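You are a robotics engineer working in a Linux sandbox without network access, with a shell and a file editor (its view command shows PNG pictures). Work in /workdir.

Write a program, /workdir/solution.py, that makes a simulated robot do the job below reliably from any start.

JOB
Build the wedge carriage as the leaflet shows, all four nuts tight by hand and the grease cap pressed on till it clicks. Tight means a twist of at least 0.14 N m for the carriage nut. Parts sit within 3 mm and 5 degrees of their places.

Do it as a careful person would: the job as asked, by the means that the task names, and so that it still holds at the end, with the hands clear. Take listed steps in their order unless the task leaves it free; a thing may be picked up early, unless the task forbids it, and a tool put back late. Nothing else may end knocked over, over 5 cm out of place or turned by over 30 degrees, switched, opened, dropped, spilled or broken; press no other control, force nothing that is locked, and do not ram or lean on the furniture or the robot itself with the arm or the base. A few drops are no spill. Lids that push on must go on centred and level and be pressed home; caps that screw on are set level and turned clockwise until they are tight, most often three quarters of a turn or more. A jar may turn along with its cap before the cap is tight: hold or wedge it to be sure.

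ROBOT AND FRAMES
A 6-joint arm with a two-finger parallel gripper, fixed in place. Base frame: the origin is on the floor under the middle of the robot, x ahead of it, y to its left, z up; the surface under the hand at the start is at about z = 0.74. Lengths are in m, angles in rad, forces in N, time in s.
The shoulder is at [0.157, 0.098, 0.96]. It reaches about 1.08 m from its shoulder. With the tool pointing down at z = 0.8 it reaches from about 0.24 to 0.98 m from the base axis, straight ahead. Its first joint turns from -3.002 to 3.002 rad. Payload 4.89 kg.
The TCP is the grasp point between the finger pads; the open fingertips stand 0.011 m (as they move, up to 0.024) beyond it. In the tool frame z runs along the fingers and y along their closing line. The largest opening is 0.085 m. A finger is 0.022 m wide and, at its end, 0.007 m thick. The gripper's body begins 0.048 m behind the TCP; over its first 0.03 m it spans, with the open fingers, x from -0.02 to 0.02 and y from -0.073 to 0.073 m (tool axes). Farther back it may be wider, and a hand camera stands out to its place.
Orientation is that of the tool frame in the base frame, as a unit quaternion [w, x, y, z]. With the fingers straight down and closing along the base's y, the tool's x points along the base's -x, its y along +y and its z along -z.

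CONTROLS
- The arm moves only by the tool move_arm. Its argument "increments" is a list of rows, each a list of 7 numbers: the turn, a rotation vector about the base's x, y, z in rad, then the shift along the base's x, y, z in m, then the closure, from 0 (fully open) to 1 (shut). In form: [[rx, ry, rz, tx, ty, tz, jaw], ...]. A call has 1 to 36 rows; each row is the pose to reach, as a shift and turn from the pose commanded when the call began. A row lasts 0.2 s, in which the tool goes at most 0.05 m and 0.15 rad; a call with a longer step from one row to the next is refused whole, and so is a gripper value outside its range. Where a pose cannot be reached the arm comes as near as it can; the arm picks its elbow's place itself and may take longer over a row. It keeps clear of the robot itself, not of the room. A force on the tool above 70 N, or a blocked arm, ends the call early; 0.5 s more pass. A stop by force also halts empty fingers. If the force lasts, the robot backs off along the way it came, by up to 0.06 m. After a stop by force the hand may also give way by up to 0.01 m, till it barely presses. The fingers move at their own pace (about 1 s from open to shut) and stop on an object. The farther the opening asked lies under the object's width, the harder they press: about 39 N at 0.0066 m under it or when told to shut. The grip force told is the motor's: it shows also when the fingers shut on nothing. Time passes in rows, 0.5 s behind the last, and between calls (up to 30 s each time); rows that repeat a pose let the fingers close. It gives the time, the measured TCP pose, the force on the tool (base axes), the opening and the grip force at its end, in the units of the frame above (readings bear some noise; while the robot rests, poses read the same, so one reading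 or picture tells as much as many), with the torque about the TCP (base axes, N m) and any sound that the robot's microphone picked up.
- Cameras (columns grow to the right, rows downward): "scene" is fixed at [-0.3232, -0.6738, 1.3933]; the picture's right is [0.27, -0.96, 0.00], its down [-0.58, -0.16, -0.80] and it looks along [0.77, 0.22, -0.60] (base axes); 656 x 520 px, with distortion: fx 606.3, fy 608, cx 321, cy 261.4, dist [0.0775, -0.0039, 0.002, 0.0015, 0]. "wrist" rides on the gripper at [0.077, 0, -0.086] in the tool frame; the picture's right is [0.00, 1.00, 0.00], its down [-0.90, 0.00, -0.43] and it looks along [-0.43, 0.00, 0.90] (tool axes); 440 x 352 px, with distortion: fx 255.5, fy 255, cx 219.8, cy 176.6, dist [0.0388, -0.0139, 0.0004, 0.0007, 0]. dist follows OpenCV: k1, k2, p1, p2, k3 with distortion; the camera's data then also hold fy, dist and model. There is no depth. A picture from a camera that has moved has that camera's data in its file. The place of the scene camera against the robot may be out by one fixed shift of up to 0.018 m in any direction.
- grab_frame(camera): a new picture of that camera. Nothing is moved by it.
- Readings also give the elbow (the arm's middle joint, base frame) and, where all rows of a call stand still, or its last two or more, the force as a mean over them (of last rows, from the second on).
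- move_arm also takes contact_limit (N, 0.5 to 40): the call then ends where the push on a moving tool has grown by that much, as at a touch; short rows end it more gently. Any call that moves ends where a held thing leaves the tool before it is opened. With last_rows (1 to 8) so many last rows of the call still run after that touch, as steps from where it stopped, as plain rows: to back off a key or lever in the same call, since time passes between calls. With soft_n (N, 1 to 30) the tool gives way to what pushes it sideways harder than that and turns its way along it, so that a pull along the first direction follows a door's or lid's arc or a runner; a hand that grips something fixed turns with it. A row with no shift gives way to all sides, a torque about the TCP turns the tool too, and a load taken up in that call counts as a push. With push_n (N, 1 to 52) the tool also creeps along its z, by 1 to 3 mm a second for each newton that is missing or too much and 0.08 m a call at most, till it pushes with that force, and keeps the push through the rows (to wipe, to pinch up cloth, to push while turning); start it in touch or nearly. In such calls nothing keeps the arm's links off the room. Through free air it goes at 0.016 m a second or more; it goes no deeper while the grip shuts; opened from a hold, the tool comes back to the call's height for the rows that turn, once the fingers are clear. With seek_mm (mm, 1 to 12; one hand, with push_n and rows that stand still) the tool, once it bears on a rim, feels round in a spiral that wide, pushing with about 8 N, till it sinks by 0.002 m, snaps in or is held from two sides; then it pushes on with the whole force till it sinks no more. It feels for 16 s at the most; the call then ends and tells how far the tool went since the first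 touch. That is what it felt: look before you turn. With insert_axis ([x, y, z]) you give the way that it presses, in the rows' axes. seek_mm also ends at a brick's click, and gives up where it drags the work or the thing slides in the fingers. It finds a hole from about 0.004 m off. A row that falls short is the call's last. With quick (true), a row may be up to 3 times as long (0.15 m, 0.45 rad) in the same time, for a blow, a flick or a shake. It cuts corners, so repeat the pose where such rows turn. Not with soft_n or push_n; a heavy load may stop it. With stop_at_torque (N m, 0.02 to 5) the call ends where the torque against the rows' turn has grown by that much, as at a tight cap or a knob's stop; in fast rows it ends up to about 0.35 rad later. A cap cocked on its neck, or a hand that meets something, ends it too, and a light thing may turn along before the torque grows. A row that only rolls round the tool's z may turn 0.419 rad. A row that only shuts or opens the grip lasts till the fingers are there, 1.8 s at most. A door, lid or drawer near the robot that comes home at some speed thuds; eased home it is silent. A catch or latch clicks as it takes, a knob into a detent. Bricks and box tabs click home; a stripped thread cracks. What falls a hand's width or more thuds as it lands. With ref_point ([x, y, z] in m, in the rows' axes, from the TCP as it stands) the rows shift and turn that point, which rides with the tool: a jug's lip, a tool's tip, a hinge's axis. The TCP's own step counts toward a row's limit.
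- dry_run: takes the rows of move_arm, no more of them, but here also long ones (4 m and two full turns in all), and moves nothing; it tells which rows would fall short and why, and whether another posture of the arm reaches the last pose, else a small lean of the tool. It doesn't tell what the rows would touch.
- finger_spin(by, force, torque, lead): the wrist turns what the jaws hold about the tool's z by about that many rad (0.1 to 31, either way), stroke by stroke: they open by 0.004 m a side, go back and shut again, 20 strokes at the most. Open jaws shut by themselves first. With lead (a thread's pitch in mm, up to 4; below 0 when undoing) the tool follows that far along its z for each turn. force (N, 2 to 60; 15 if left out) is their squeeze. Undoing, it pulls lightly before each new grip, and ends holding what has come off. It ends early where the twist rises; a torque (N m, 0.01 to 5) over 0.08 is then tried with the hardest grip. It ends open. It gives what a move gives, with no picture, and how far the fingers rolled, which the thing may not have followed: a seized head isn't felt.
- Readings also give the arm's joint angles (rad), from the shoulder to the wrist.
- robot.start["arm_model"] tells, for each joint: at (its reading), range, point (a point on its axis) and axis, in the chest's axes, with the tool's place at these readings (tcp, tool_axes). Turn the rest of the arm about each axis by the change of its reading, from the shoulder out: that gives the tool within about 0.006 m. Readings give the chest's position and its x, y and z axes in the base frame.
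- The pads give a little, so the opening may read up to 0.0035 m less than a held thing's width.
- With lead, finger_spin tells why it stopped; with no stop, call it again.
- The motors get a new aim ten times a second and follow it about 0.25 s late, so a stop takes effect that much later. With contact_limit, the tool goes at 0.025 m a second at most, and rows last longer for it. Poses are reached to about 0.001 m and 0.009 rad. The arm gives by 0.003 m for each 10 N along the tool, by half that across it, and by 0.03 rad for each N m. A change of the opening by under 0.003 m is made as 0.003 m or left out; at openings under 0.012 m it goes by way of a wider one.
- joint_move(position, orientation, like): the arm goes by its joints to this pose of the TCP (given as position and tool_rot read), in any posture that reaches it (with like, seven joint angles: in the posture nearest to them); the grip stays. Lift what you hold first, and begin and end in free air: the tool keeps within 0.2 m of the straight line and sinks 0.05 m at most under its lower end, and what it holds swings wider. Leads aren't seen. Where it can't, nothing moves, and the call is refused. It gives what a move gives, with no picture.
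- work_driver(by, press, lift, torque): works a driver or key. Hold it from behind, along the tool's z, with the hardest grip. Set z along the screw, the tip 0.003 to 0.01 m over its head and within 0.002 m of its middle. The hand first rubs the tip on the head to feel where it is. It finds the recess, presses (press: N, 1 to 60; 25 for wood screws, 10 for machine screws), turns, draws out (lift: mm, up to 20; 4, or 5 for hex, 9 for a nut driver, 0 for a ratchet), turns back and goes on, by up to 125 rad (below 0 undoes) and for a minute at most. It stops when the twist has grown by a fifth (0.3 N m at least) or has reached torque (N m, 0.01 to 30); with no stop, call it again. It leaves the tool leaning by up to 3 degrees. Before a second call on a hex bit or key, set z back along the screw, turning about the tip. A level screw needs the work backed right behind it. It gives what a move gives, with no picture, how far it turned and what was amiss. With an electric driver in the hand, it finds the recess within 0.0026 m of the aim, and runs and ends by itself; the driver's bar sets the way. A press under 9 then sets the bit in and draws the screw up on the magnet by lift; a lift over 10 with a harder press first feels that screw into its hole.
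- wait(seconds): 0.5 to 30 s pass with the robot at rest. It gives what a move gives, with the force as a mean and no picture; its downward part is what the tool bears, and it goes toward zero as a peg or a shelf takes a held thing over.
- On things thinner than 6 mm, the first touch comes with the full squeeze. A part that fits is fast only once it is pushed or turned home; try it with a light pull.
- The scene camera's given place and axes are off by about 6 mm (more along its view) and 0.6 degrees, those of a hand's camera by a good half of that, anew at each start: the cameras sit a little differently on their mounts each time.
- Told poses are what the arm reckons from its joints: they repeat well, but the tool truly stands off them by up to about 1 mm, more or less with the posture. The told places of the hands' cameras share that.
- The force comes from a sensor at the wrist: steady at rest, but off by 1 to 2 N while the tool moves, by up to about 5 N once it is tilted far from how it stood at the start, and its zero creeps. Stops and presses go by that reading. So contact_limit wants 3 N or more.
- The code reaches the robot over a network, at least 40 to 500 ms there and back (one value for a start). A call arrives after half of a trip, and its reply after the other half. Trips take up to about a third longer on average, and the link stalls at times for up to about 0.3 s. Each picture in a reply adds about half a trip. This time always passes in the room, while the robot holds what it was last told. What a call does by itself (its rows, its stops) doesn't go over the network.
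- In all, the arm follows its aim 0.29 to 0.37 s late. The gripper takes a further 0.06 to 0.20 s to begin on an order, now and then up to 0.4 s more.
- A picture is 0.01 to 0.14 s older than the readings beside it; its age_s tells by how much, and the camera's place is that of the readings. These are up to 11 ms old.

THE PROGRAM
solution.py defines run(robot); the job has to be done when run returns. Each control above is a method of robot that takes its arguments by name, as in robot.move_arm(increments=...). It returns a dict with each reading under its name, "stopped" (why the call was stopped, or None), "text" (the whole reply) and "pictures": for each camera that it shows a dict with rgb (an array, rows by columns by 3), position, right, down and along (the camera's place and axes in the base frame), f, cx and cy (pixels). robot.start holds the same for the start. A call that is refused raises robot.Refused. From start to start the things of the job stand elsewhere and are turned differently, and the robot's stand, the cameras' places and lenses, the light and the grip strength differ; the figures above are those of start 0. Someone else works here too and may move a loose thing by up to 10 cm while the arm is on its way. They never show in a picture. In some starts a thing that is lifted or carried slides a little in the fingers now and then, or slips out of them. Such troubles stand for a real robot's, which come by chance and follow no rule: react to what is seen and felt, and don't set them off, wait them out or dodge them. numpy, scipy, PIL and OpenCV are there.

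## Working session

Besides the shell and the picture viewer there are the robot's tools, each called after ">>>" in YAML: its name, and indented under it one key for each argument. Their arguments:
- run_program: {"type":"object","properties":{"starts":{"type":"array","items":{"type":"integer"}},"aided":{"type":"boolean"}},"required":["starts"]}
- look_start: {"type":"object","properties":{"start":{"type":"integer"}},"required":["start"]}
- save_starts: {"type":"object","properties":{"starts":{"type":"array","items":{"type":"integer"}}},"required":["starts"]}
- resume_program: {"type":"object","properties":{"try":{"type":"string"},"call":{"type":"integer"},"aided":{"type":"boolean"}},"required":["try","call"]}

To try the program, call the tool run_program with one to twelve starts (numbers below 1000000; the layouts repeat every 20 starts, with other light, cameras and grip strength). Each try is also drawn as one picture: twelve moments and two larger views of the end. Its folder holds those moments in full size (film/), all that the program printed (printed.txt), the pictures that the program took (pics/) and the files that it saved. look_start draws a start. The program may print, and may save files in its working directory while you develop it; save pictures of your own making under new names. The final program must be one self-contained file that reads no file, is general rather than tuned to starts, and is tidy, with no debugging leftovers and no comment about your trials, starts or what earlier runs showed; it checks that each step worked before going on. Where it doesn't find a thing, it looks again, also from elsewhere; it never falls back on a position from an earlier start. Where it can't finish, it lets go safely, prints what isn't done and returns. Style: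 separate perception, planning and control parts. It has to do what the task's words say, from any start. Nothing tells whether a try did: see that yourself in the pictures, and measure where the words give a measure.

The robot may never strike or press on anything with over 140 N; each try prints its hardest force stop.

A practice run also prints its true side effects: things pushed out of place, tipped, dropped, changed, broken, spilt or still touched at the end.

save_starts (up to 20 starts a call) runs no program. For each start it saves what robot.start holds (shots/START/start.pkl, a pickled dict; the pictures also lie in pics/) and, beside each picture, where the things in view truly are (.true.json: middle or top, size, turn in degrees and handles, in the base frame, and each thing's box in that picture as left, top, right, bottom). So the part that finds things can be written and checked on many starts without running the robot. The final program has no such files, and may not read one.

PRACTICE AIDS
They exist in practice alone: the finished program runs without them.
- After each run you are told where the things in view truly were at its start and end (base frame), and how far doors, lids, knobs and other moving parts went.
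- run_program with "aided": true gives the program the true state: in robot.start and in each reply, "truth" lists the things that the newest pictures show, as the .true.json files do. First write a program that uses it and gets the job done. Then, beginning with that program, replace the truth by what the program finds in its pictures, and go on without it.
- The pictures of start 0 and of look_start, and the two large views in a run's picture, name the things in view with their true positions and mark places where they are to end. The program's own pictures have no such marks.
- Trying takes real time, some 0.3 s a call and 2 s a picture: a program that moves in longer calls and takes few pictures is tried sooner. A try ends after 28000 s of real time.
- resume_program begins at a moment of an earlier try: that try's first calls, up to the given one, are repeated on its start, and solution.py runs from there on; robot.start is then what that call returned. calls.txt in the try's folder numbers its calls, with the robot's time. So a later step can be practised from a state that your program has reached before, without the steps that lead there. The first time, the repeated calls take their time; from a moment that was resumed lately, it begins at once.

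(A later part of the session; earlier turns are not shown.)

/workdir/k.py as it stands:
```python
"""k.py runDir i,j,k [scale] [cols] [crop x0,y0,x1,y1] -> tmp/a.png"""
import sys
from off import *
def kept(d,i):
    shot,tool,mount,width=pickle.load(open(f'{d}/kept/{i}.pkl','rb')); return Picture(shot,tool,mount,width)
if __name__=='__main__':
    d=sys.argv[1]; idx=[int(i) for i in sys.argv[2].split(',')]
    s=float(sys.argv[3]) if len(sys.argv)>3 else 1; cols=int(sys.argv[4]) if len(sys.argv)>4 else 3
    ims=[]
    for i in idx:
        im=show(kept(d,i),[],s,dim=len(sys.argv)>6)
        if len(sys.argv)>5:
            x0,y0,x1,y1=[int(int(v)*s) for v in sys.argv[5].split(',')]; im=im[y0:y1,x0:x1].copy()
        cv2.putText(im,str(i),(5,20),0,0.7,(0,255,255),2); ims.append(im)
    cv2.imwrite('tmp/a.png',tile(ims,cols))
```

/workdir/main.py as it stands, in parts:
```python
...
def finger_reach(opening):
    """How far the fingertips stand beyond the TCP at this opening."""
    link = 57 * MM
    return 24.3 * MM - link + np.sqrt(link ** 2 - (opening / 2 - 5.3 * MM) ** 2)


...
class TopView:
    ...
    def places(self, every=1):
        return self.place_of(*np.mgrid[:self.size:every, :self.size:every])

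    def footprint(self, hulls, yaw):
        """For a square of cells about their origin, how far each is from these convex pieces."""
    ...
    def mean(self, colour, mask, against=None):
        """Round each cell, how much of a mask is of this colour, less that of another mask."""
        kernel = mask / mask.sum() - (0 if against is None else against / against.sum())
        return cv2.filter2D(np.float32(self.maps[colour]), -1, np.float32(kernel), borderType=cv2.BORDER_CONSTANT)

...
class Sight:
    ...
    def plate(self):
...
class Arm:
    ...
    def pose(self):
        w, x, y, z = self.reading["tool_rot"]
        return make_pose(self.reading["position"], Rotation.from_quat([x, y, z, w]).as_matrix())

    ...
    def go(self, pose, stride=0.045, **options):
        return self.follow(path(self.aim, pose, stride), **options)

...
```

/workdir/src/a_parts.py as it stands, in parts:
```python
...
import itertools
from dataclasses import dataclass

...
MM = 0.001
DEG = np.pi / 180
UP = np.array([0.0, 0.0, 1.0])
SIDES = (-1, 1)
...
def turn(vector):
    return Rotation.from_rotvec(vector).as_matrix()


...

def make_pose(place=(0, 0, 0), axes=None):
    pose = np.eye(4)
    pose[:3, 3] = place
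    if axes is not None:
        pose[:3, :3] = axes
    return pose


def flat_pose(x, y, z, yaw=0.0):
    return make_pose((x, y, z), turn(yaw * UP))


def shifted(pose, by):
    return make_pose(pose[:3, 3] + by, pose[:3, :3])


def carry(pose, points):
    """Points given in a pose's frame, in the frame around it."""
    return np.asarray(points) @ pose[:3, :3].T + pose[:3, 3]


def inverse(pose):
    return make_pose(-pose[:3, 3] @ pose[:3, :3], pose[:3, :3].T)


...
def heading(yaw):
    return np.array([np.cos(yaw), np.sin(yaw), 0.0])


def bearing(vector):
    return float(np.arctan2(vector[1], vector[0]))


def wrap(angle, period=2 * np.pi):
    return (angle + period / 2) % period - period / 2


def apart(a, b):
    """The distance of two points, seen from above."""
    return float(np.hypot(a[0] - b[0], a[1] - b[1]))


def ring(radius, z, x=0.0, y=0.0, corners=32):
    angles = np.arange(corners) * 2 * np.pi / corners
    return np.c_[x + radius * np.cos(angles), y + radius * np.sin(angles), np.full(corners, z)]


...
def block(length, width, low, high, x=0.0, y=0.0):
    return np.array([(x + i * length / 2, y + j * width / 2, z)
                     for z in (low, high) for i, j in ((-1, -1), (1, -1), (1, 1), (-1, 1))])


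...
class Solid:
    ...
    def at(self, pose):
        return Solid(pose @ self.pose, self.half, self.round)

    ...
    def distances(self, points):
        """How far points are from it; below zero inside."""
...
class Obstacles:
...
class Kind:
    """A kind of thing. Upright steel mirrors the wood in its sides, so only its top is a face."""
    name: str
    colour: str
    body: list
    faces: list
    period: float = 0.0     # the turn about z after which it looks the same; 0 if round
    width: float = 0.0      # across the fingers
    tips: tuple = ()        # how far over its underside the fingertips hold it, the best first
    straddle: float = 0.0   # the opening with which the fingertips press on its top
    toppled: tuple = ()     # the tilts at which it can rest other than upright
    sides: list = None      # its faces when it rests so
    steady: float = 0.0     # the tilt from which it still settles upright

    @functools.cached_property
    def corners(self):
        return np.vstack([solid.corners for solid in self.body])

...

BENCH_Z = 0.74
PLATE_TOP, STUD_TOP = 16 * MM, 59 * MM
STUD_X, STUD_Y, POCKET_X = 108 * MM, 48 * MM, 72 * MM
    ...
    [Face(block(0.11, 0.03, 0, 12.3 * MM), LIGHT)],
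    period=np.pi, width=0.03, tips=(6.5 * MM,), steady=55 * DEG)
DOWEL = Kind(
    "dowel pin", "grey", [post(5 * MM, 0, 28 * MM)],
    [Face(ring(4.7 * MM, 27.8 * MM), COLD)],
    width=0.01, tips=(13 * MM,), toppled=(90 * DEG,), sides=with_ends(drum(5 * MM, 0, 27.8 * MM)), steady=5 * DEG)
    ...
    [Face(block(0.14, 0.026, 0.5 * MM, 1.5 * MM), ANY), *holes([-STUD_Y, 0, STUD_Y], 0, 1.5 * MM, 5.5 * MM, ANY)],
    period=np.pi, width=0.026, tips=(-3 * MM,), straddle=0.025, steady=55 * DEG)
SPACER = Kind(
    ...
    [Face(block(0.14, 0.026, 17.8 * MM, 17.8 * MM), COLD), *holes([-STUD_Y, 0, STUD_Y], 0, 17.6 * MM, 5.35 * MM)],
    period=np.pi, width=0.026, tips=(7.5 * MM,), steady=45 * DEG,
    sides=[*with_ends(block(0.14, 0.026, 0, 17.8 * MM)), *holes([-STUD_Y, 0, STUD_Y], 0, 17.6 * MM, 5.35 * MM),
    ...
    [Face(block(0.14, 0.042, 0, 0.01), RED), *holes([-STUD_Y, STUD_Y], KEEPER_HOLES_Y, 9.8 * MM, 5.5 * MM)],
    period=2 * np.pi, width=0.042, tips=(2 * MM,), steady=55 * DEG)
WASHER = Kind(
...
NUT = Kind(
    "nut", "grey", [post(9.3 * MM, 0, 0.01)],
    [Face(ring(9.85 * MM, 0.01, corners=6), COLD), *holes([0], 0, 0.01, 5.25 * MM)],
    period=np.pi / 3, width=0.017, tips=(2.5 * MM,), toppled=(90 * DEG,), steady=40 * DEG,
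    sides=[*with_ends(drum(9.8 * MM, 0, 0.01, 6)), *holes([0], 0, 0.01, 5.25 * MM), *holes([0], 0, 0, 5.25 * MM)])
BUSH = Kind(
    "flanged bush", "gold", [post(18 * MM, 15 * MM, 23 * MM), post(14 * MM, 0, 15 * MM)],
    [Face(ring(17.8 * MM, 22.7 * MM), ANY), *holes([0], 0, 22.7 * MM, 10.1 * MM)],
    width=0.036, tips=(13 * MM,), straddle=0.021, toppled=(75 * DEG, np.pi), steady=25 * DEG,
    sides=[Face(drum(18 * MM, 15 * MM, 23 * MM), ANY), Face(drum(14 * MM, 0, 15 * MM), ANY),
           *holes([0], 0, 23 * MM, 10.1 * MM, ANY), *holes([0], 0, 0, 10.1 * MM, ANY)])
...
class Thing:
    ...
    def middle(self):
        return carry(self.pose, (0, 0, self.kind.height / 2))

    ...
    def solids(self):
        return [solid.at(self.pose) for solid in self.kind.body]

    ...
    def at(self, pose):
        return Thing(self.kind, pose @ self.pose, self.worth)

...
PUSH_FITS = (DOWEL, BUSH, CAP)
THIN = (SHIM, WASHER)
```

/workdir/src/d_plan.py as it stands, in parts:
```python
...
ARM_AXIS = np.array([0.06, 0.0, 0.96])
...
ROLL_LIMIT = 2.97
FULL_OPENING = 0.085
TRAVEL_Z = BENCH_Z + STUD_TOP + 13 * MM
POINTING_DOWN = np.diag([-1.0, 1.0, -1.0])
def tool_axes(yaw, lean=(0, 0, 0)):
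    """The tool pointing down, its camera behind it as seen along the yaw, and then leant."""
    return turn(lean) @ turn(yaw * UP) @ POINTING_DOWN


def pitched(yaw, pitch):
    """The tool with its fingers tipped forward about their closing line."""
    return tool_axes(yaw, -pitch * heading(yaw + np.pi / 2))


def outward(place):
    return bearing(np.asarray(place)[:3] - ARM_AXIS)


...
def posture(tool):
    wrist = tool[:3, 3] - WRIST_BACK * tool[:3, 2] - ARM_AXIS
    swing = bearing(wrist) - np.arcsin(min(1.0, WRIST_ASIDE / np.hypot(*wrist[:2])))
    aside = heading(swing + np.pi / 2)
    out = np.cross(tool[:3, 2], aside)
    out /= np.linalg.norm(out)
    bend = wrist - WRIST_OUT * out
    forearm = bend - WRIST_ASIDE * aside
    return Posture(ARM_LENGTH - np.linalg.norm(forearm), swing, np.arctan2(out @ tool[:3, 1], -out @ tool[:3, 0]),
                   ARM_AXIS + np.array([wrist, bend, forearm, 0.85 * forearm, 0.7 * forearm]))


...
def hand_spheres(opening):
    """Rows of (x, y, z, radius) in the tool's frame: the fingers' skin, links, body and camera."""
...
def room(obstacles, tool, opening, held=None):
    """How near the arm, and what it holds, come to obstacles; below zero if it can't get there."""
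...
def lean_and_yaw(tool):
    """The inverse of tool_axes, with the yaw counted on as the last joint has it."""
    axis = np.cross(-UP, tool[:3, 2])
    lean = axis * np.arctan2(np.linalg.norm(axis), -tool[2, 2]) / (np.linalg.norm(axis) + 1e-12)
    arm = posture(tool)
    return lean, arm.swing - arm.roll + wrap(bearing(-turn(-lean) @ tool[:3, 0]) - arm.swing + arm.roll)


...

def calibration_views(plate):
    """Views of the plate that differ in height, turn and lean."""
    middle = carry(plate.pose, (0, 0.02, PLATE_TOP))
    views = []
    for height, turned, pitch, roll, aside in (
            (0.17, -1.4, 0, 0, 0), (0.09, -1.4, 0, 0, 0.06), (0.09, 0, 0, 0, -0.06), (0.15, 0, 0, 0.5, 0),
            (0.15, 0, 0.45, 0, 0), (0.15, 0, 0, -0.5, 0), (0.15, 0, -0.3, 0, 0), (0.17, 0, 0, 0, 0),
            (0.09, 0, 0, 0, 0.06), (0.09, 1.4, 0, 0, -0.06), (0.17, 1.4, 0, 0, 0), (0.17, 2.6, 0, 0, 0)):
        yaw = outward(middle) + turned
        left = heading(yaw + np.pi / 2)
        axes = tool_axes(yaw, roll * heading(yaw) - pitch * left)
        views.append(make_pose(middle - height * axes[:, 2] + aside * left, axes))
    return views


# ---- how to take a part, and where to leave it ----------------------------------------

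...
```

```bash
cd /workdir && python - <<'EOF'
src = open('src/d_plan.py').read()
head = src[:src.index('# ---- how to take a part, and where to leave it')]
head = head.replace('''def outward(place):''', '''def closing_along(line, pitch):
    """The tool's axes as near to pointing down as this closing line allows, and then tipped about it."""
    down = unit(line[2] * line - UP)
    return turn(-pitch * line) @ np.c_[np.cross(line, down), line, down]


def outward(place):''')
head = head.replace('''    out = np.cross(tool[:3, 2], aside)
    out /= np.linalg.norm(out)
''', '''    out = unit(np.cross(tool[:3, 2], aside))
''')
head = head.replace('''    axis = np.cross(-UP, tool[:3, 2])
    lean = axis * np.arctan2(np.linalg.norm(axis), -tool[2, 2]) / (np.linalg.norm(axis) + 1e-12)
    arm = posture(tool)
''', '''    lean, arm = turn_between(-UP, tool[:3, 2]), posture(tool)
''')
head = head.replace('''def calibration_views(plate):''', '''def search_places(layout, first):
    """Places all over the bench, beginning with those next to the first."""
    view = layout.bench
    wood = view.mean("wood", view.footprint([ring(0.08, 0)], 0) == 0) > 0.2
    points = view.places(3)[wood[::3, ::3]]
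    distance = np.linalg.norm((points - ARM_AXIS)[:, :2], axis=1)
    points = points[(distance > 0.35) & (distance < 0.95)]
    return spread_out([first, *points[np.argsort(np.linalg.norm(points - first, axis=1))]], 0.16, 24)[1:]


def spread_out(points, distance, most):
    """The first of these points that aren't close to an earlier one."""
    chosen, points = [], np.reshape(points, (-1, 3))
    while len(points) and len(chosen) < most:
        chosen.append(points[0])
        points = points[np.linalg.norm((points - points[0])[:, :2], axis=1) > distance]
    return chosen


def calibration_views(plate):''')
tail = '''# ---- taking a part squarely, and putting it in ----------------------------------------

@dataclass
class Grasp:
    tool: np.ndarray
    width: float
    opening: float          # on the way in
    merit: float
    skims: bool = False     # the fingertips are to touch what the part lies on

    def before(self, height):
        """The tool's pose this much higher on its way in, which is as steep as the pads allow."""
        line = self.tool[:3, 1]
        return shifted(self.tool, height * (UP - line[2] * line) / (1 - line[2] ** 2))


def grasp_of(point, axes, width, obstacles, aside=0.0, depth=0.0):
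    """The grasp that has a point of the part at this place on the pads, or None if there is no room."""
    tool = make_pose(point - axes @ (aside, 0, finger_reach(width) - depth), axes)
    if room(obstacles, tool, width) < LEAST_ROOM:
        return None
    gap, play = max((min(room(obstacles, tool, width + 2 * play), play, 6 * MM), play)
                    for play in (7 * MM, 4 * MM, 2.5 * MM))
    grasp = Grasp(tool, width, width + 2 * play, gap - 0.5 * MM * abs(posture(tool).roll))
    gaps = [gap] + [room(obstacles, grasp.before(height), grasp.opening) for height in (0.008, 0.02)]
    return grasp if min(gaps) > LEAST_ROOM else None


def square_grasp(thing, slot, layout):
    """The best grasp of an upright part that lets it be put in its slot, or None."""
    kind, obstacles = thing.kind, Obstacles(layout.solids(thing))
    step = np.pi if kind.is_bar else np.pi / 3 if kind is NUT else np.pi / 12
    for tips in kind.tips if thing.upright else ():
        skims = kind in THIN and tips > 0
        pitches = (SKIM_PITCH, -SKIM_PITCH) if skims and kind.is_bar else (0.0,)
        grasps = []
        for yaw, along, pitch in itertools.product(np.arange(0, 2 * np.pi - 1e-6, step), kind.holds, pitches):
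            axes = thing.pose[:3, :3] @ pitched(yaw, pitch)
            point = carry(thing.pose, (along, 0, tips))
            grasp = grasp_of(point, axes, kind.width, obstacles, FINGER_HALF * np.sign(pitch))
            if grasp:
                grasps.append(replace(grasp, merit=grasp.merit - 0.3 * abs(along), skims=skims))
        for grasp in sorted(grasps, key=lambda grasp: -grasp.merit):
            if fitting(slot, thing.at(inverse(grasp.tool)), layout) is not None:
                return grasp
    return None


def squared(pose):
    """A bar's pose in the hand once the pads have lined it up."""
    across = np.array([0.0, np.sign(pose[1, 1]), 0.0])
    along = unit(pose[:3, 0] * (1, 0, 1))
    return make_pose(pose[:3, 3], np.c_[along, across, np.cross(along, across)])


def roomiest(tools, opening, short, layout):
    obstacles = Obstacles(layout.solids())
    rated = [(min(room(obstacles, shifted(tool, short * UP), opening), 8 * MM) - MM * abs(posture(tool).roll), tool)
             for tool in tools]
    merit, tool = max(rated, key=lambda item: item[0])
    return tool if merit > -0.005 else None


def fitting(slot, held, layout):
    """The tool's pose that has the held part on its seat, or None."""
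    step = slot.kind.period if slot.kind.is_bar else np.pi / 2
    across = 0.0 if slot.kind.is_bar else bearing(inverse(held.pose)[:, 0])
    tools = [layout.plate.pose @ slot.pose @ flat_pose(0, 0, 0, yaw - across) @ inverse(held.pose)
             for yaw in np.arange(0, 2 * np.pi - 1e-6, step)]
    return roomiest(tools, slot.kind.width + 8 * MM, slot.short, layout)


def pressing(slot, layout):
    """The tool's pose that has the fingertips on the seated part, or None."""
    kind, seat = slot.kind, layout.plate.pose @ slot.pose
    place = carry(seat, (0, 0, kind.height + finger_reach(kind.straddle)))
    tools = [make_pose(place, tool_axes(bearing(seat[:, 0]) + k * np.pi / 2)) for k in range(4)]
    return roomiest(tools, kind.straddle, MM, layout)


# ---- putting right a part that lies badly ---------------------------------------------

LEANS = np.array([(pitch, roll, 0) for pitch in range(-60, 61, 5) for roll in range(-55, 56, 5)
                  if np.hypot(pitch, roll) <= 60]) * DEG
UPS = Rotation.from_rotvec(LEANS).apply(-UP)    # the ways in which the hand can lean: up, in its frame


@dataclass
class Tipping:
    """How the hand leans to set a part down."""
    merit: float
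    up: np.ndarray          # in the tool's frame
    height: float           # of the TCP over the bench


@functools.lru_cache(maxsize=None)
def hand_heights(width):
    """For each lean, how high over the bench the TCP has to stay while the fingers let go."""
    spheres = np.vstack([hand_spheres(opening) for opening in (width, width + RELEASE)])
    margins = spheres[:, 3] + np.where(spheres[:, 3] > 0, 9 * MM, 0.8 * MM)
    return (margins - UPS @ spheres[:, :3].T).max(1)


def tipping(held, width, upside_down=False):
    """The lean that leaves the held part upright; failing that, one that is upside down on its side."""
    kind = held.kind
    resting_height = -(UPS @ held.corners.T).min(1)
    fall = np.maximum(hand_heights(round(width, 4)) - resting_height, 0)
    rise = UPS @ held.pose[:3, 2]
    tilt = np.arccos(np.clip(abs(rise) if kind.reversible else rise, -1, 1))
    gain = np.select([fall > (0 if kind in PUSH_FITS else 6 * MM), tilt <= kind.steady, upside_down & (rise > -0.3)],
                     [-1, 1, 0.5])
    merit = gain - 0.002 * np.minimum(tilt / kind.steady, 2) - 0.002 * np.linalg.norm(LEANS, axis=1) - 0.3 * fall
    best = merit.argmax()
    return Tipping(merit[best], UPS[best], resting_height[best] + fall[best])


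def free_spots(layout, part, near):
    """Bare places for a part on the bench within easy reach, the handiest first."""
    view, radius = layout.bench, 0.07 if part.kind.is_bar else 0.02
    points = view.places(3)
    wood = view.mean("wood", view.footprint([ring(radius + 0.015, 0)], 0) == 0)[::3, ::3]
    distance = np.linalg.norm((points - ARM_AXIS)[..., :2], axis=-1)
    points = points[(wood > 0.75) & (distance > 0.42) & (distance < 0.82)] * (1, 1, 0) + BENCH_Z * UP
    free = np.min([solid.distances(points + 5 * MM * UP) for solid in layout.solids(part)[1:]], 0)
    order = np.argsort(0.08 * np.linalg.norm(points - near, axis=1) - np.minimum(free, radius + 0.05))
    return spread_out(points[order[(free[order] > 0.02) & (free[order] < 0.2)]], 0.04, 8)


def setting_down(held, width, lean, spots, obstacles):
    """The tool's pose, with this lean, that has the held part on the bench at a free spot; or None."""
    leaning = turn(turn_between(POINTING_DOWN @ lean.up, UP)) @ POINTING_DOWN
    for spot in spots:
        rated = []
        for yaw in outward(spot) + np.arange(-150, 151, 30) * DEG:
            axes = turn(yaw * UP) @ leaning
            tool = make_pose(spot - np.r_[(axes @ held.middle)[:2], -lean.height], axes)
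            gap = min(room(obstacles, shifted(tool, 0.6 * MM * UP), opening, held)
                      for opening in (width, width + RELEASE))
            rated.append((min(gap, 0.02) - MM * abs(posture(tool).roll), gap, tool))
        _, gap, tool = max(rated, key=lambda item: item[0])
        if gap > 0.008:
            return tool
    return None


def pinches(thing):
    """(point, line, width, merit) for the ways in which the fingers can close on a part."""
    kind, (along, across, axis) = thing.kind, thing.pose[:3, :3].T
    upper = unit(across * across[2] if kind.is_bar else UP - axis[2] * axis) * max(kind.width / 2 - 8 * MM, 0)
    if kind.is_bar:
        ways = [(thing.middle + hold * along + extra, line, width, -0.1 * abs(hold)) for hold in kind.holds
                for line, width, extra in ((across, kind.width, 0), (axis, kind.height, upper))]
    else:
        level = across if thing.upright or kind is NUT else unit(np.cross(axis, UP))
        heights = {DOWEL: (14 * MM, 9 * MM, 19 * MM), BUSH: (19 * MM,)}.get(kind, (kind.height / 2,))
        ways = [(thing.middle + upper, axis, kind.height, -MM)]
        for step, height in itertools.product(range(12), heights):
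            skew = abs(wrap(step * 15 * DEG, 60 * DEG)) * (kind is NUT)
            width = kind.width * np.cos(30 * DEG - skew) / np.cos(30 * DEG)
            ways.append((carry(thing.pose, (0, 0, height)), turn(step * 15 * DEG * axis) @ level, width, -MM * skew))
    return [(point, side * line, width, merit - 0.004 * abs(line[2]))
            for point, line, width, merit in ways for side in SIDES if abs(line[2]) < 0.75]


def regrasp(thing, layout):
    """(grasp, pose for setting down) that leave a part upright and handy, or else closer to that; or None."""
    obstacles, itself = Obstacles(layout.solids(thing)), Obstacles(thing.solids)
    asides = (0,) if thing.kind.is_bar else (0, -4 * MM, 4 * MM, -7.5 * MM, 7.5 * MM)
    options = []
    for (point, line, width, merit), pitch in itertools.product(pinches(thing), np.arange(-60, 61, 10) * DEG):
        axes = closing_along(line, pitch)
        for aside, depth in itertools.product(asides, (MM, 3 * MM, 5 * MM, 9 * MM)) if axes[2, 2] < -0.49 else ():
            tool = make_pose(point - axes @ (aside, 0, finger_reach(width) - depth), axes)
            held = thing.at(inverse(tool))
            lean = tipping(held, width, thing.pose[2, 2] < -0.5)
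            grip = min(depth, FINGER_HALF - abs(aside), 5 * MM) - 0.002 * abs(pitch)
            options.append((lean.merit + merit + grip, (point, axes, width, obstacles, aside, depth), held, lean))

    best, spots = None, free_spots(layout, thing, thing.middle)
    for promise, hold, held, lean in sorted(options, key=lambda option: -option[0]):
        if promise < -0.5 or best and promise + 6 * MM < best[0]:
            break
        grasp = grasp_of(*hold)
        if grasp and (not best or promise + grasp.merit > best[0]) and room(itself, grasp.tool, grasp.opening) > MM:
            landing = setting_down(held, grasp.width, lean, spots, obstacles)
            if landing is not None:
                best = promise + grasp.merit, grasp, landing
    return best and best[1:]


def pushing(thing, way, stroke, obstacles):
    """(opening, start, end) for pushing a part this way with the fingers behind it; or None."""
    itself, corners = Obstacles(thing.solids), thing.corners
    broadside = thing.kind.is_bar and abs(way @ thing.pose[:3, 0]) < 0.5
    opening = 0.05 if broadside else 0.0
    heights = np.arange(corners[:, 2].min() + min(3 * MM, thing.kind.height / 2), corners[:, 2].max(), 5 * MM)
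    for height, lean, skew, side in itertools.product(heights, np.arange(0, 56, 5) * DEG, (0, 0.2, -0.2), SIDES):
        axes = pitched(bearing(-side * way) + skew, side * lean)
        tips = block(2 * FINGER_HALF, opening + 14 * MM, finger_reach(opening), finger_reach(opening)) @ axes.T
        start = make_pose(np.r_[thing.middle[:2] - tips.mean(0)[:2], height - tips[:, 2].min()], axes)
        start = shifted(start, way * (((corners - start[:3, 3]) @ way).min() - (tips @ way).max() - 4 * MM))
        start = shifted(start, -way * np.tan(lean) * (corners[:, 2].max() - height))
        steps = [shifted(start, share * stroke * way) for share in (0, 0.25, 0.5, 0.75, 1)]
        if room(itself, start, opening) > 2 * MM and all(room(obstacles, step, opening) > 2 * MM for step in steps):
            return opening, start, steps[-1]
    return None


def nudging(thing, layout):
    """The push that brings a part to where it lies freest and within reach, or None."""
    obstacles, skin = Obstacles(layout.solids(thing)), thing.skin + 2 * MM * UP

    def handiness(shift):
        return min(obstacles.gap(skin + shift), 0.02) - max(apart(thing.middle + shift, ARM_AXIS) - 0.8, 0)

    options, least = [], min(obstacles.gap(skin) - MM, 2 * MM)
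    for yaw in bearing(thing.pose[:, 0]) + np.arange(0, 360, 90 if thing.kind.is_bar else 30) * DEG:
        for stroke in np.arange(0.01, 0.125, 0.01):
            shift = stroke * heading(yaw)
            if obstacles.gap(skin + shift) < least or not layout.on_bench(thing.middle + shift):
                break
            options.append((handiness(shift) - 0.05 * stroke, heading(yaw), stroke + 6 * MM))
    plans = (pushing(thing, way, stroke, obstacles)
             for merit, way, stroke in sorted(options, key=lambda option: -option[0]) if merit > handiness(0) + MM)
    return next(filter(None, plans), None)
'''
head = head.replace('''FULL_OPENING = 0.085
''', '''FULL_OPENING, FINGER_HALF = 0.085, 0.011
RELEASE = 0.01          # by how much the fingers open to let go
LEAST_ROOM = 1.2 * MM
SKIM_PITCH = 0.4        # a flat shim is taken with the pads' corners
''')
open('src/d_plan.py','w').write(head + tail)

a = open('src/a_parts.py').read()
a = a.replace("from dataclasses import dataclass", "from dataclasses import dataclass, replace")
a = a.replace('''def make_pose(place''', '''def unit(vector):
    return vector / (np.linalg.norm(vector) + 1e-12)


def turn_between(a, b):
    """The shortest turn, as a vector, from one direction to another."""
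    axis = np.cross(a, b)
    return unit(axis) * np.arctan2(np.linalg.norm(axis), a @ b)


def make_pose(place''')
a = a.replace('''    straddle: float = 0.0 ''', '''    holds: tuple = (0.0,)   # how far from its middle it can be held without swinging
    straddle: float = 0.0 ''')
a = a.replace('''BENCH_Z = 0.74
''', '''HEAVY_HOLDS = tuple(np.array([0, -8, 8, -20, 20]) * MM)
LIGHT_HOLDS = HEAVY_HOLDS + (-36 * MM, 36 * MM)
BENCH_Z = 0.74
''')
a = a.replace("period=np.pi, width=0.03, tips=(6.5 * MM,), steady", "period=np.pi, width=0.03, tips=(6.5 * MM,), holds=LIGHT_HOLDS, steady")
a = a.replace("tips=(-3 * MM,), straddle=0.025", "tips=(-3 * MM, 0.7 * MM), holds=LIGHT_HOLDS, straddle=0.025")
a = a.replace("tips=(7.5 * MM,), steady", "tips=(7.5 * MM,), holds=HEAVY_HOLDS, steady")
a = a.replace("tips=(2 * MM,), steady", "tips=(2 * MM,), holds=HEAVY_HOLDS, steady")
open('src/a_parts.py','w').write(a)
EOF
grep -h "search" runs/019_*/notes.txt | awk '{print $4,$5,$6,$7,$8}' | cut -c1-50 | sed 's/(.*//' | sort | awk '{k=$1" "$2; a[k]=a[k]" "$NF} END{for(k in a) print k":"a[k]}'
```

```text
washer 0.19: 0.34
nut 0.06: 0.77 0.85 0.86 0.88 0.89 0.90 0.90 0.93 0.93 0.93 0.93 0.94
dowel pin: 0.75 0.81 0.81 0.83 0.84 0.84 0.85 0.85 0.86 0.86 0.88 0.88 0.92 L0.72
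grease cap: 0.95 0.96 0.98
keeper bar: 0.70 0.88 0.92 0.92 0.93 0.95 0.96 0.96 0.97 0.97
wear pad: 0.35 0.35 0.44 0.92 0.95 0.96 0.97 0.97 0.97 0.98 0.98 0.98 0.98 0.98 0.98 0.99 0.99 0.99 0.99 0.99 0.39 0.44 0.45
spacer bar: 0.66 0.92 0.94 0.96 0.96 0.97 0.97 0.97 0.98
brass shim: 0.70 0.87 0.90 0.90 0.90 0.92 0.92 0.95 0.95 0.96 0.96 0.96 0.96 0.96 0.97 0.97
washer 0.06: 0.24 0.87 0.89 0.90 0.90 0.90 0.91 0.91 0.92 0.92 0.93 0.94 0.94 0.94 0.95 0.95 0.95 0.97
flanged bush: 0.78 0.86 0.89 L0.67 L0.69
```

```bash
cd /workdir && grep -h "slide" runs/019_*/notes.txt | awk '{print $(NF-2), $NF}' | sort -n | awk '{printf "%s/%s ", $1,$2}'; echo; grep -h "SETBACK" runs/019_*/notes.txt | cut -c1-110; cat tmp/st2.py | head -40; cat dev.py | head -60
```

```text
0.23/1.5 0.36/1.4 0.64/1.1 0.7/0.8 0.78/0.3 0.79/0.1 0.79/0.4 0.79/0.5 0.8/0.2 0.81/0.1 0.81/0.2 0.81/0.4 0.82/2.8 0.83/0.8 0.84/0.0 0.84/0.3 0.84/0.4 0.84/0.5 0.84/0.5 0.84/1.7 0.85/0.2 0.86/0.1 0.86/0.3 0.87/0.4 0.87/0.5 0.88/0.0 0.88/0.2 0.88/0.2 0.88/0.3 0.88/0.5 0.88/1.0 0.89/0.3 0.89/0.4 0.89/0.6 0.9/0.3 0.9/0.3 0.9/0.3 0.9/0.8 0.91/0.1 0.91/0.3 0.91/0.4 0.91/0.5 0.91/0.7 0.91/0.7 0.91/1.1 0.92/0.1 0.92/0.1 0.92/0.2 0.92/0.4 0.92/0.5 0.92/0.6 0.92/0.8 0.92/0.9 0.92/1.3 0.93/0.1 0.93/0.1 0.93/0.2 0.93/0.3 0.93/0.4 0.93/0.5 0.93/0.5 0.94/0.1 0.94/0.1 0.94/0.2 0.94/0.2 0.94/0.3 0.94/0.4 0.94/0.4 0.94/0.4 0.94/0.4 0.94/0.6 0.94/0.6 0.94/1.2 0.94/1.6 0.95/0.1 0.95/0.2 0.95/0.2 0.95/0.2 0.95/0.3 0.95/0.3 0.95/0.3 0.95/0.3 0.95/0.4 0.95/0.4 0.95/0.4 0.95/1.3 0.96/0.1 0.96/0.1 0.96/0.1 0.96/0.2 0.96/0.2 0.96/0.2 0.96/0.3 0.96/0.3 0.96/0.3 0.96/0.3 0.96/0.4 0.96/0.4 0.96/0.4 0.96/0.5 0.96/0.5 0.96/0.6 0.96/0.6 0.97/0.0 0.97/0.0 0.97/0.1 0.97/0.1 0.97/0.1 0.97/0.1 0.97/0.1 0.97/0.1 0.97/0.2 0.97/0.2 0.97/0.3 0.97/0.3 0.97/0.3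 0.97/0.4 0.97/0.4 0.97/0.5 0.97/0.5 0.98/0.1 0.98/0.3 0.98/0.5 0.98/0.6 0.98/1.6 0.99/0.0 0.99/0.1 0.99/0.5 0.99/0.6 0.99/0.6 0.99/0.7 0.99/1.0 1.0/0.1 1.0/0.2 1.0/0.3 1.0/0.4 1.0/0.4 1.0/0.6 
[599s p92] SETBACK the spacer bar isn't home
[748s p110] SETBACK the keeper bar isn't home
[372s p72] SETBACK the dowel pin has shifted in the fingers
[417s p77] SETBACK the dowel pin has shifted in the fingers
[592s p91] SETBACK the brass shim has slipped out of the fingers
[914s p132] SETBACK the washer has slipped out of the fingers
[986s p141] SETBACK the washer has slipped out of the fingers
[1239s p209] SETBACK no washer was found
[1398s p261] SETBACK no washer was found
[1555s p313] SETBACK no washer was found
[1714s p365] SETBACK no washer was found
[1878s p417] SETBACK no washer was found
[2041s p469] SETBACK no washer was found
[189s p50] SETBACK the wear pad can't be taken where it lies
[264s p66] SETBACK the wear pad has slipped out of the fingers
[528s p136] SETBACK no wear pad was found
[687s p188] SETBACK no wear pad was found
[861s p240] SETBACK no wear pad was found
[1036s p292] SETBACK no wear pad was found
[1213s p344] SETBACK no wear pad was found
[540s p83] SETBACK the brass shim has slipped out of the fingers
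[566s p86] SETBACK the brass shim isn't between the fingers as it should be
[594s p89] SETBACK the brass shim isn't between the fingers as it should be
[621s p92] SETBACK the brass shim isn't between the fingers as it should be
[649s p95] SETBACK the brass shim isn't between the fingers as it should be
[676s p98] SETBACK the brass shim isn't between the fingers as it should be
[755s p112] SETBACK the keeper bar has slipped out of the fingers
import sys; sys.path.insert(0,'/workdir')
from k import *
def lay(d,n,gone):
    L=thaw(pickle.load(open(f'{d}/state{n}.pkl','rb')),Layout())
    L.loose=[t for t in L.loose if not any(apart(t.middle,g)<0.02 for g in gone)]
    return L
def brief(F): return ' '.join(f"{t.worth:.2f}@{t.tilt/DEG:.0f}({t.middle[0]:.4f},{t.middle[1]:.4f},{t.middle[2]:.4f})" for t in F[:4])
CASES=(('runs/019_start214',1,PAD,[(0.634,0.252)],(0.634,0.252),(66,67,68),0.11,0.0007),('runs/019_start214',1,PAD,[(0.634,0.252)],(0.634,0.252),(69,70,71),0.22,0.0012),
        ('runs/019_start215',5,SHIM,[(0.394,-0.769)],(0.45,-0.662),(86,87,88),0.11,0.0007),('runs/019_start210',11,WASHER,[(0.331,-0.674)],(0.56,-0.5),(144,145,146),0.22,0.0012),('runs/019_start210',11,WASHER,[(0.331,-0.674)],(0.5,-0.57),(141,142,143),0.06,0.0007),
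        ('runs/019_start213',2,DOWEL,[(0.478,-0.829)],(0.478,-0.829),(70,71,72),0.06,0.0007),('runs/019_start213',2,DOWEL,[(0.74,-0.54)],(0.74,-0.54),(65,66,67),0.06,0.0007),
        ('runs/019_start208',18,BUSH,[(0.379,-0.631)],(0.379,-0.631),(162,163,164),0.06,0.0007),('runs/019_start208',14,NUT,'n',None,(142,143,144),0.06,0.0007),
        ('runs/019_start208',6,SPACER,[(0.433,-0.355)],(0.433,-0.355),(86,87,88),0.11,0.0007),('runs/019_start208',8,KEEPER,[(0.825,-0.221)],(0.825,-0.221),(104,105,106),0.11,0.0007))
if __name__=='__main__':
    for d,n,kind,gone,c,idx,half,cell in CASES:
        P=[kept(d,i) for i in idx]
        if c is None: c=(P[0].tool[:3,3]+0.06*P[0].tool[:3,2])[:2]; gone=[c]
        L=lay(d,n,gone)
        t=time.time(); S=Sight(P,c,half,cell); F=S.strays(kind,L); print(kind.name,half,'strays',brief(F),f'{time.time()-t:.1f}s')
        print('     parts',brief(S.parts(kind,L,(0.0,)+kind.toppled)))
import numpy as np, cv2, pickle, json
from scipy.spatial.transform import Rotation as Rot
np.set_printoptions(precision=4,suppress=True,linewidth=200)
def loadpic(base):
    d=json.load(open(base+'.json')); d={k:(np.array(v) if isinstance(v,list) else v) for k,v in d.items()}
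    d['rgb']=cv2.imread(base+'.png')[:,:,::-1].copy(); return d
def proj(w,P,dR=None,dp=None):
    Rc=np.c_[w['right'],w['down'],w['along']]; p=np.array(w['position'],float)
    if dp is not None: p=p+Rc@dp
    if dR is not None: Rc=Rc@Rot.from_rotvec(dR).as_matrix()
    c=(P-p)@Rc; x=c[...,0]/c[...,2]; y=c[...,1]/c[...,2]; k1,k2,p1,p2,k3=w['dist']; r2=x*x+y*y
    g=1+k1*r2+k2*r2*r2
    return np.stack([w['f']*(x*g+2*p1*x*y+p2*(r2+2*x*x))+w['cx'],w['fy']*(y*g+p1*(r2+2*y*y)+2*p2*x*y)+w['cy']],-1)
def ortho(w,c,yaw,hx,hy,res,grid=0.01,**kw):
    xs=np.arange(-hx,hx,res); ys=np.arange(hy,-hy,-res); X,Y=np.meshgrid(xs,ys)
    ex=np.array([np.cos(yaw),np.sin(yaw),0]); ey=np.array([-ex[1],ex[0],0])
    uv=proj(w,np.array(c)+X[...,None]*ex+Y[...,None]*ey,**kw).astype(np.float32)
    im=cv2.remap(np.ascontiguousarray(w['rgb'][:,:,::-1]),uv[...,0],uv[...,1],cv2.INTER_CUBIC)
    if grid:
        for x in np.arange(-int(hx/grid),int(hx/grid)+1)*grid:
            for y in np.arange(-int(hy/grid),int(hy/grid)+1)*grid:
                cv2.circle(im,(int(round((x+hx)/res)),int(round((hy-y)/res))),1 if (x or y) else 3,(0,255,0),-1)
    return im
def tile(ims,cols):
    h=max(i.shape[0] for i in ims);w=max(i.shape[1] for i in ims)
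    ims=[cv2.copyMakeBorder(i,0,h-i.shape[0],0,w-i.shape[1],0) for i in ims]
    while len(ims)%cols: ims.append(np.zeros_like(ims[0]))
    return np.vstack([np.hstack(ims[i:i+cols]) for i in range(0,len(ims),cols)])
def big(w,s=2): return cv2.resize(np.ascontiguousarray(w['rgb'][:,:,::-1]),None,fx=s,fy=s,interpolation=cv2.INTER_CUBIC)
```

```bash
cd /workdir && grep -A14 "SLOT 14" runs/019_start208/notes.txt | cut -c1-250 | tail -3; grep -B3 -A6 "spin" runs/019_start208/notes.txt | cut -c1-330 | head -24; grep -h "spin" runs/019_*/notes.txt | awk '{print $5,$6,$7,$8,$9,$10,$11,$12}' | cut -c1-90 | head -40; cat n.sh k.py
```

```text
[1047s p146]      move 18 {} None F [ 1.2 -0.6 -0.1] w 0.0166 off [ 0.7  0.3  0.2 -3.1  3.   4.3] 
[1048s p146]      move 2 {'contact_limit': 5} None F [ 1.6 -0.4  0. ] w 0.0166 off [ 0.3  0.2 -0.6 -3.1  3.   1.5] 
[1048s p147]    slide [-0.1 -0.2  0.  -0.   0.  -3.8] 0.93 shift 0.5
[1048s p147]    plate [ 0.04 -0.06 -0.38] 0.8 49
[1050s p147]      move 4 {'contact_limit': 4} stopped in row 4: the force on the tool changed by as much as was asked; the commanded pose now lies on the row's line, as far along as the tool got F [ 1.1 -0.7  0.4] w 0.0166 off [-0.2 -0.4  2.4 -3.1  3.   1.5] 
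[1050s p147]    entering [0. 0.] True 8.4 inside 5.8000000000000025 [ 1.1 -0.7  0.4]
[1114s p147]      spin None 18.326 w 0.0259 z 0.8209 
[1175s p147]      spin None 15.708 w 0.0259 z 0.8175 
[1200s p147]      spin the twist at the wrist rose to the torque asked for 2.217 w 0.0262 z 0.8171 
[1202s p147]      move 1 {} None F [ 1.4 -0.2 -0.4] w 0.0365 off [0. 0. 0. 0. 0. 0.] 
[1203s p147]      move 2 {} None F [ 1.5  0.  -0.3] w 0.0365 off [ 0.1  0.1 -0.4  0.  -0.   0. ] 
[1206s p147]      move 13 {} None F [ 1.3 -0.5 -0.5] w 0.0 off [-0.1 -0.4 -0.1  3.5 -2.  -0.2] 
[1207s p147]      move 1 {} None F [ 1.3 -0.3 -0.6] w 0.0 off [-0.1 -0.4 -0.1  3.5 -2.  -0.2] 
[1208s p147]      move 2 {'contact_limit': 5} None F [ 1.8 -0.3 -0.1] w 0.0 off [-0.  -0.4 -0.2  3.5 -2.  -0.2] 
[1211s p147]      move 5 {'contact_limit': 5} stopped in row 5: the force on the tool changed by as much as was asked; the commanded pose now lies on the row's line, as far along as the tool got F [ 1.5 -0.3  0.4] w 0.0 off [ 0.1 -0.5  2.9  3.5 -2.  -0.2] 
--
[1242s p152]    plate [-0.24  0.08  5.81] 0.99 94
[1244s p152]      move 4 {'contact_limit': 4} stopped in row 4: the force on the tool changed by as much as was asked; the commanded pose now lies on the row's line, as far along as the tool got F [ 1.4 -0.2  0.1] w 0.0166 off [-0.1  0.2  2.4 -0.5 -1.3 -0.2] 
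[1244s p152]    entering [0. 0.] True 8.4 inside 5.8000000000000025 [ 1.4 -0.2  0.1]
[1307s p152]      spin None 18.326 w 0.0259 z 0.8216 
[1368s p152]      spin None 15.708 w 0.0259 z 0.8178 
[1393s p152]      spin the twist at the wrist rose to the torque asked for 2.217 w 0.0262 z 0.8173 
[1394s p152]      move 1 {} None F [ 1.6  0.  -0.3] w 0.0365 off [0. 0. 0. 0. 0. 0.] 
[1396s p152]      move 2 {} None F [ 1.6  0.4 -0.6] w 0.0365 off [-0.1  0.2 -0.4  0.  -0.   0. ] 
[1399s p152]      move 13 {} None F [ 1.6 -0.3 -0.1] w 0.0 off [-0.1 -0.1 -0.1  1.   1.7  1.5] 
[1400s p152]      move 1 {} None F [ 1.6 -0.1 -0.4] w 0.0 off [-0.1 -0.1  0.   1.   1.7 -0.2] 
[1401s p152]      move 2 {'contact_limit': 5} None F [ 1.8 -0.7  0.2] w 0.0 off [-0.  -0.1 -0.   1.   1.7 -0.2] 
18.326 w 0.0259 z 0.8209   
15.708 w 0.0259 z 0.8175   
twist at the wrist rose to the torque
18.326 w 0.0259 z 0.8216   
15.708 w 0.0259 z 0.8178   
twist at the wrist rose to the torque
18.326 w 0.0259 z 0.8226   
15.708 w 0.0259 z 0.8198   
twist at the wrist rose to the torque
18.5 w 0.0272 z 0.8214   
15.708 w 0.0259 z 0.8186   
twist at the wrist rose to the torque
18.151 w 0.0264 z 0.8211   
15.708 w 0.0264 z 0.8188   
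twist at the wrist rose to the torque
18.326 w 0.026 z 0.8194   
15.708 w 0.0264 z 0.8151   
twist at the wrist rose to the torque
18.5 w 0.0264 z 0.8217   
15.708 w 0.0264 z 0.8175   
twist at the wrist rose to the torque
18.5 w 0.0273 z 0.821   
15.708 w 0.0264 z 0.8173   
twist at the wrist rose to the torque
18.5 w 0.0261 z 0.8208   
15.708 w 0.0261 z 0.8174   
twist at the wrist rose to the torque
18.5 w 0.0261 z 0.8213   
15.708 w 0.0261 z 0.8185   
twist at the wrist rose to the torque
18.85 w 0.0273 z 0.8208   
15.708 w 0.0261 z 0.8178   
twist at the wrist rose to the torque
18.85 w 0.0261 z 0.8206   
15.708 w 0.0261 z 0.8173   
twist at the wrist rose to the torque
#!/bin/bash
grep -v "  move" /workdir/runs/$1*/notes.txt | cut -c1-${2:-200}
"""k.py runDir i,j,k [scale] [cols] [crop x0,y0,x1,y1] -> tmp/a.png"""
import sys
from off import *
def kept(d,i):
    shot,tool,mount,width=pickle.load(open(f'{d}/kept/{i}.pkl','rb')); return Picture(shot,tool,mount,width)
if __name__=='__main__':
    d=sys.argv[1]; idx=[int(i) for i in sys.argv[2].split(',')]
    s=float(sys.argv[3]) if len(sys.argv)>3 else 1; cols=int(sys.argv[4]) if len(sys.argv)>4 else 3
    ims=[]
    for i in idx:
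        im=show(kept(d,i),[],s,dim=len(sys.argv)>6)
        if len(sys.argv)>5:
            x0,y0,x1,y1=[int(int(v)*s) for v in sys.argv[5].split(',')]; im=im[y0:y1,x0:x1].copy()
        cv2.putText(im,str(i),(5,20),0,0.7,(0,255,255),2); ims.append(im)
    cv2.imwrite('tmp/a.png',tile(ims,cols))
```

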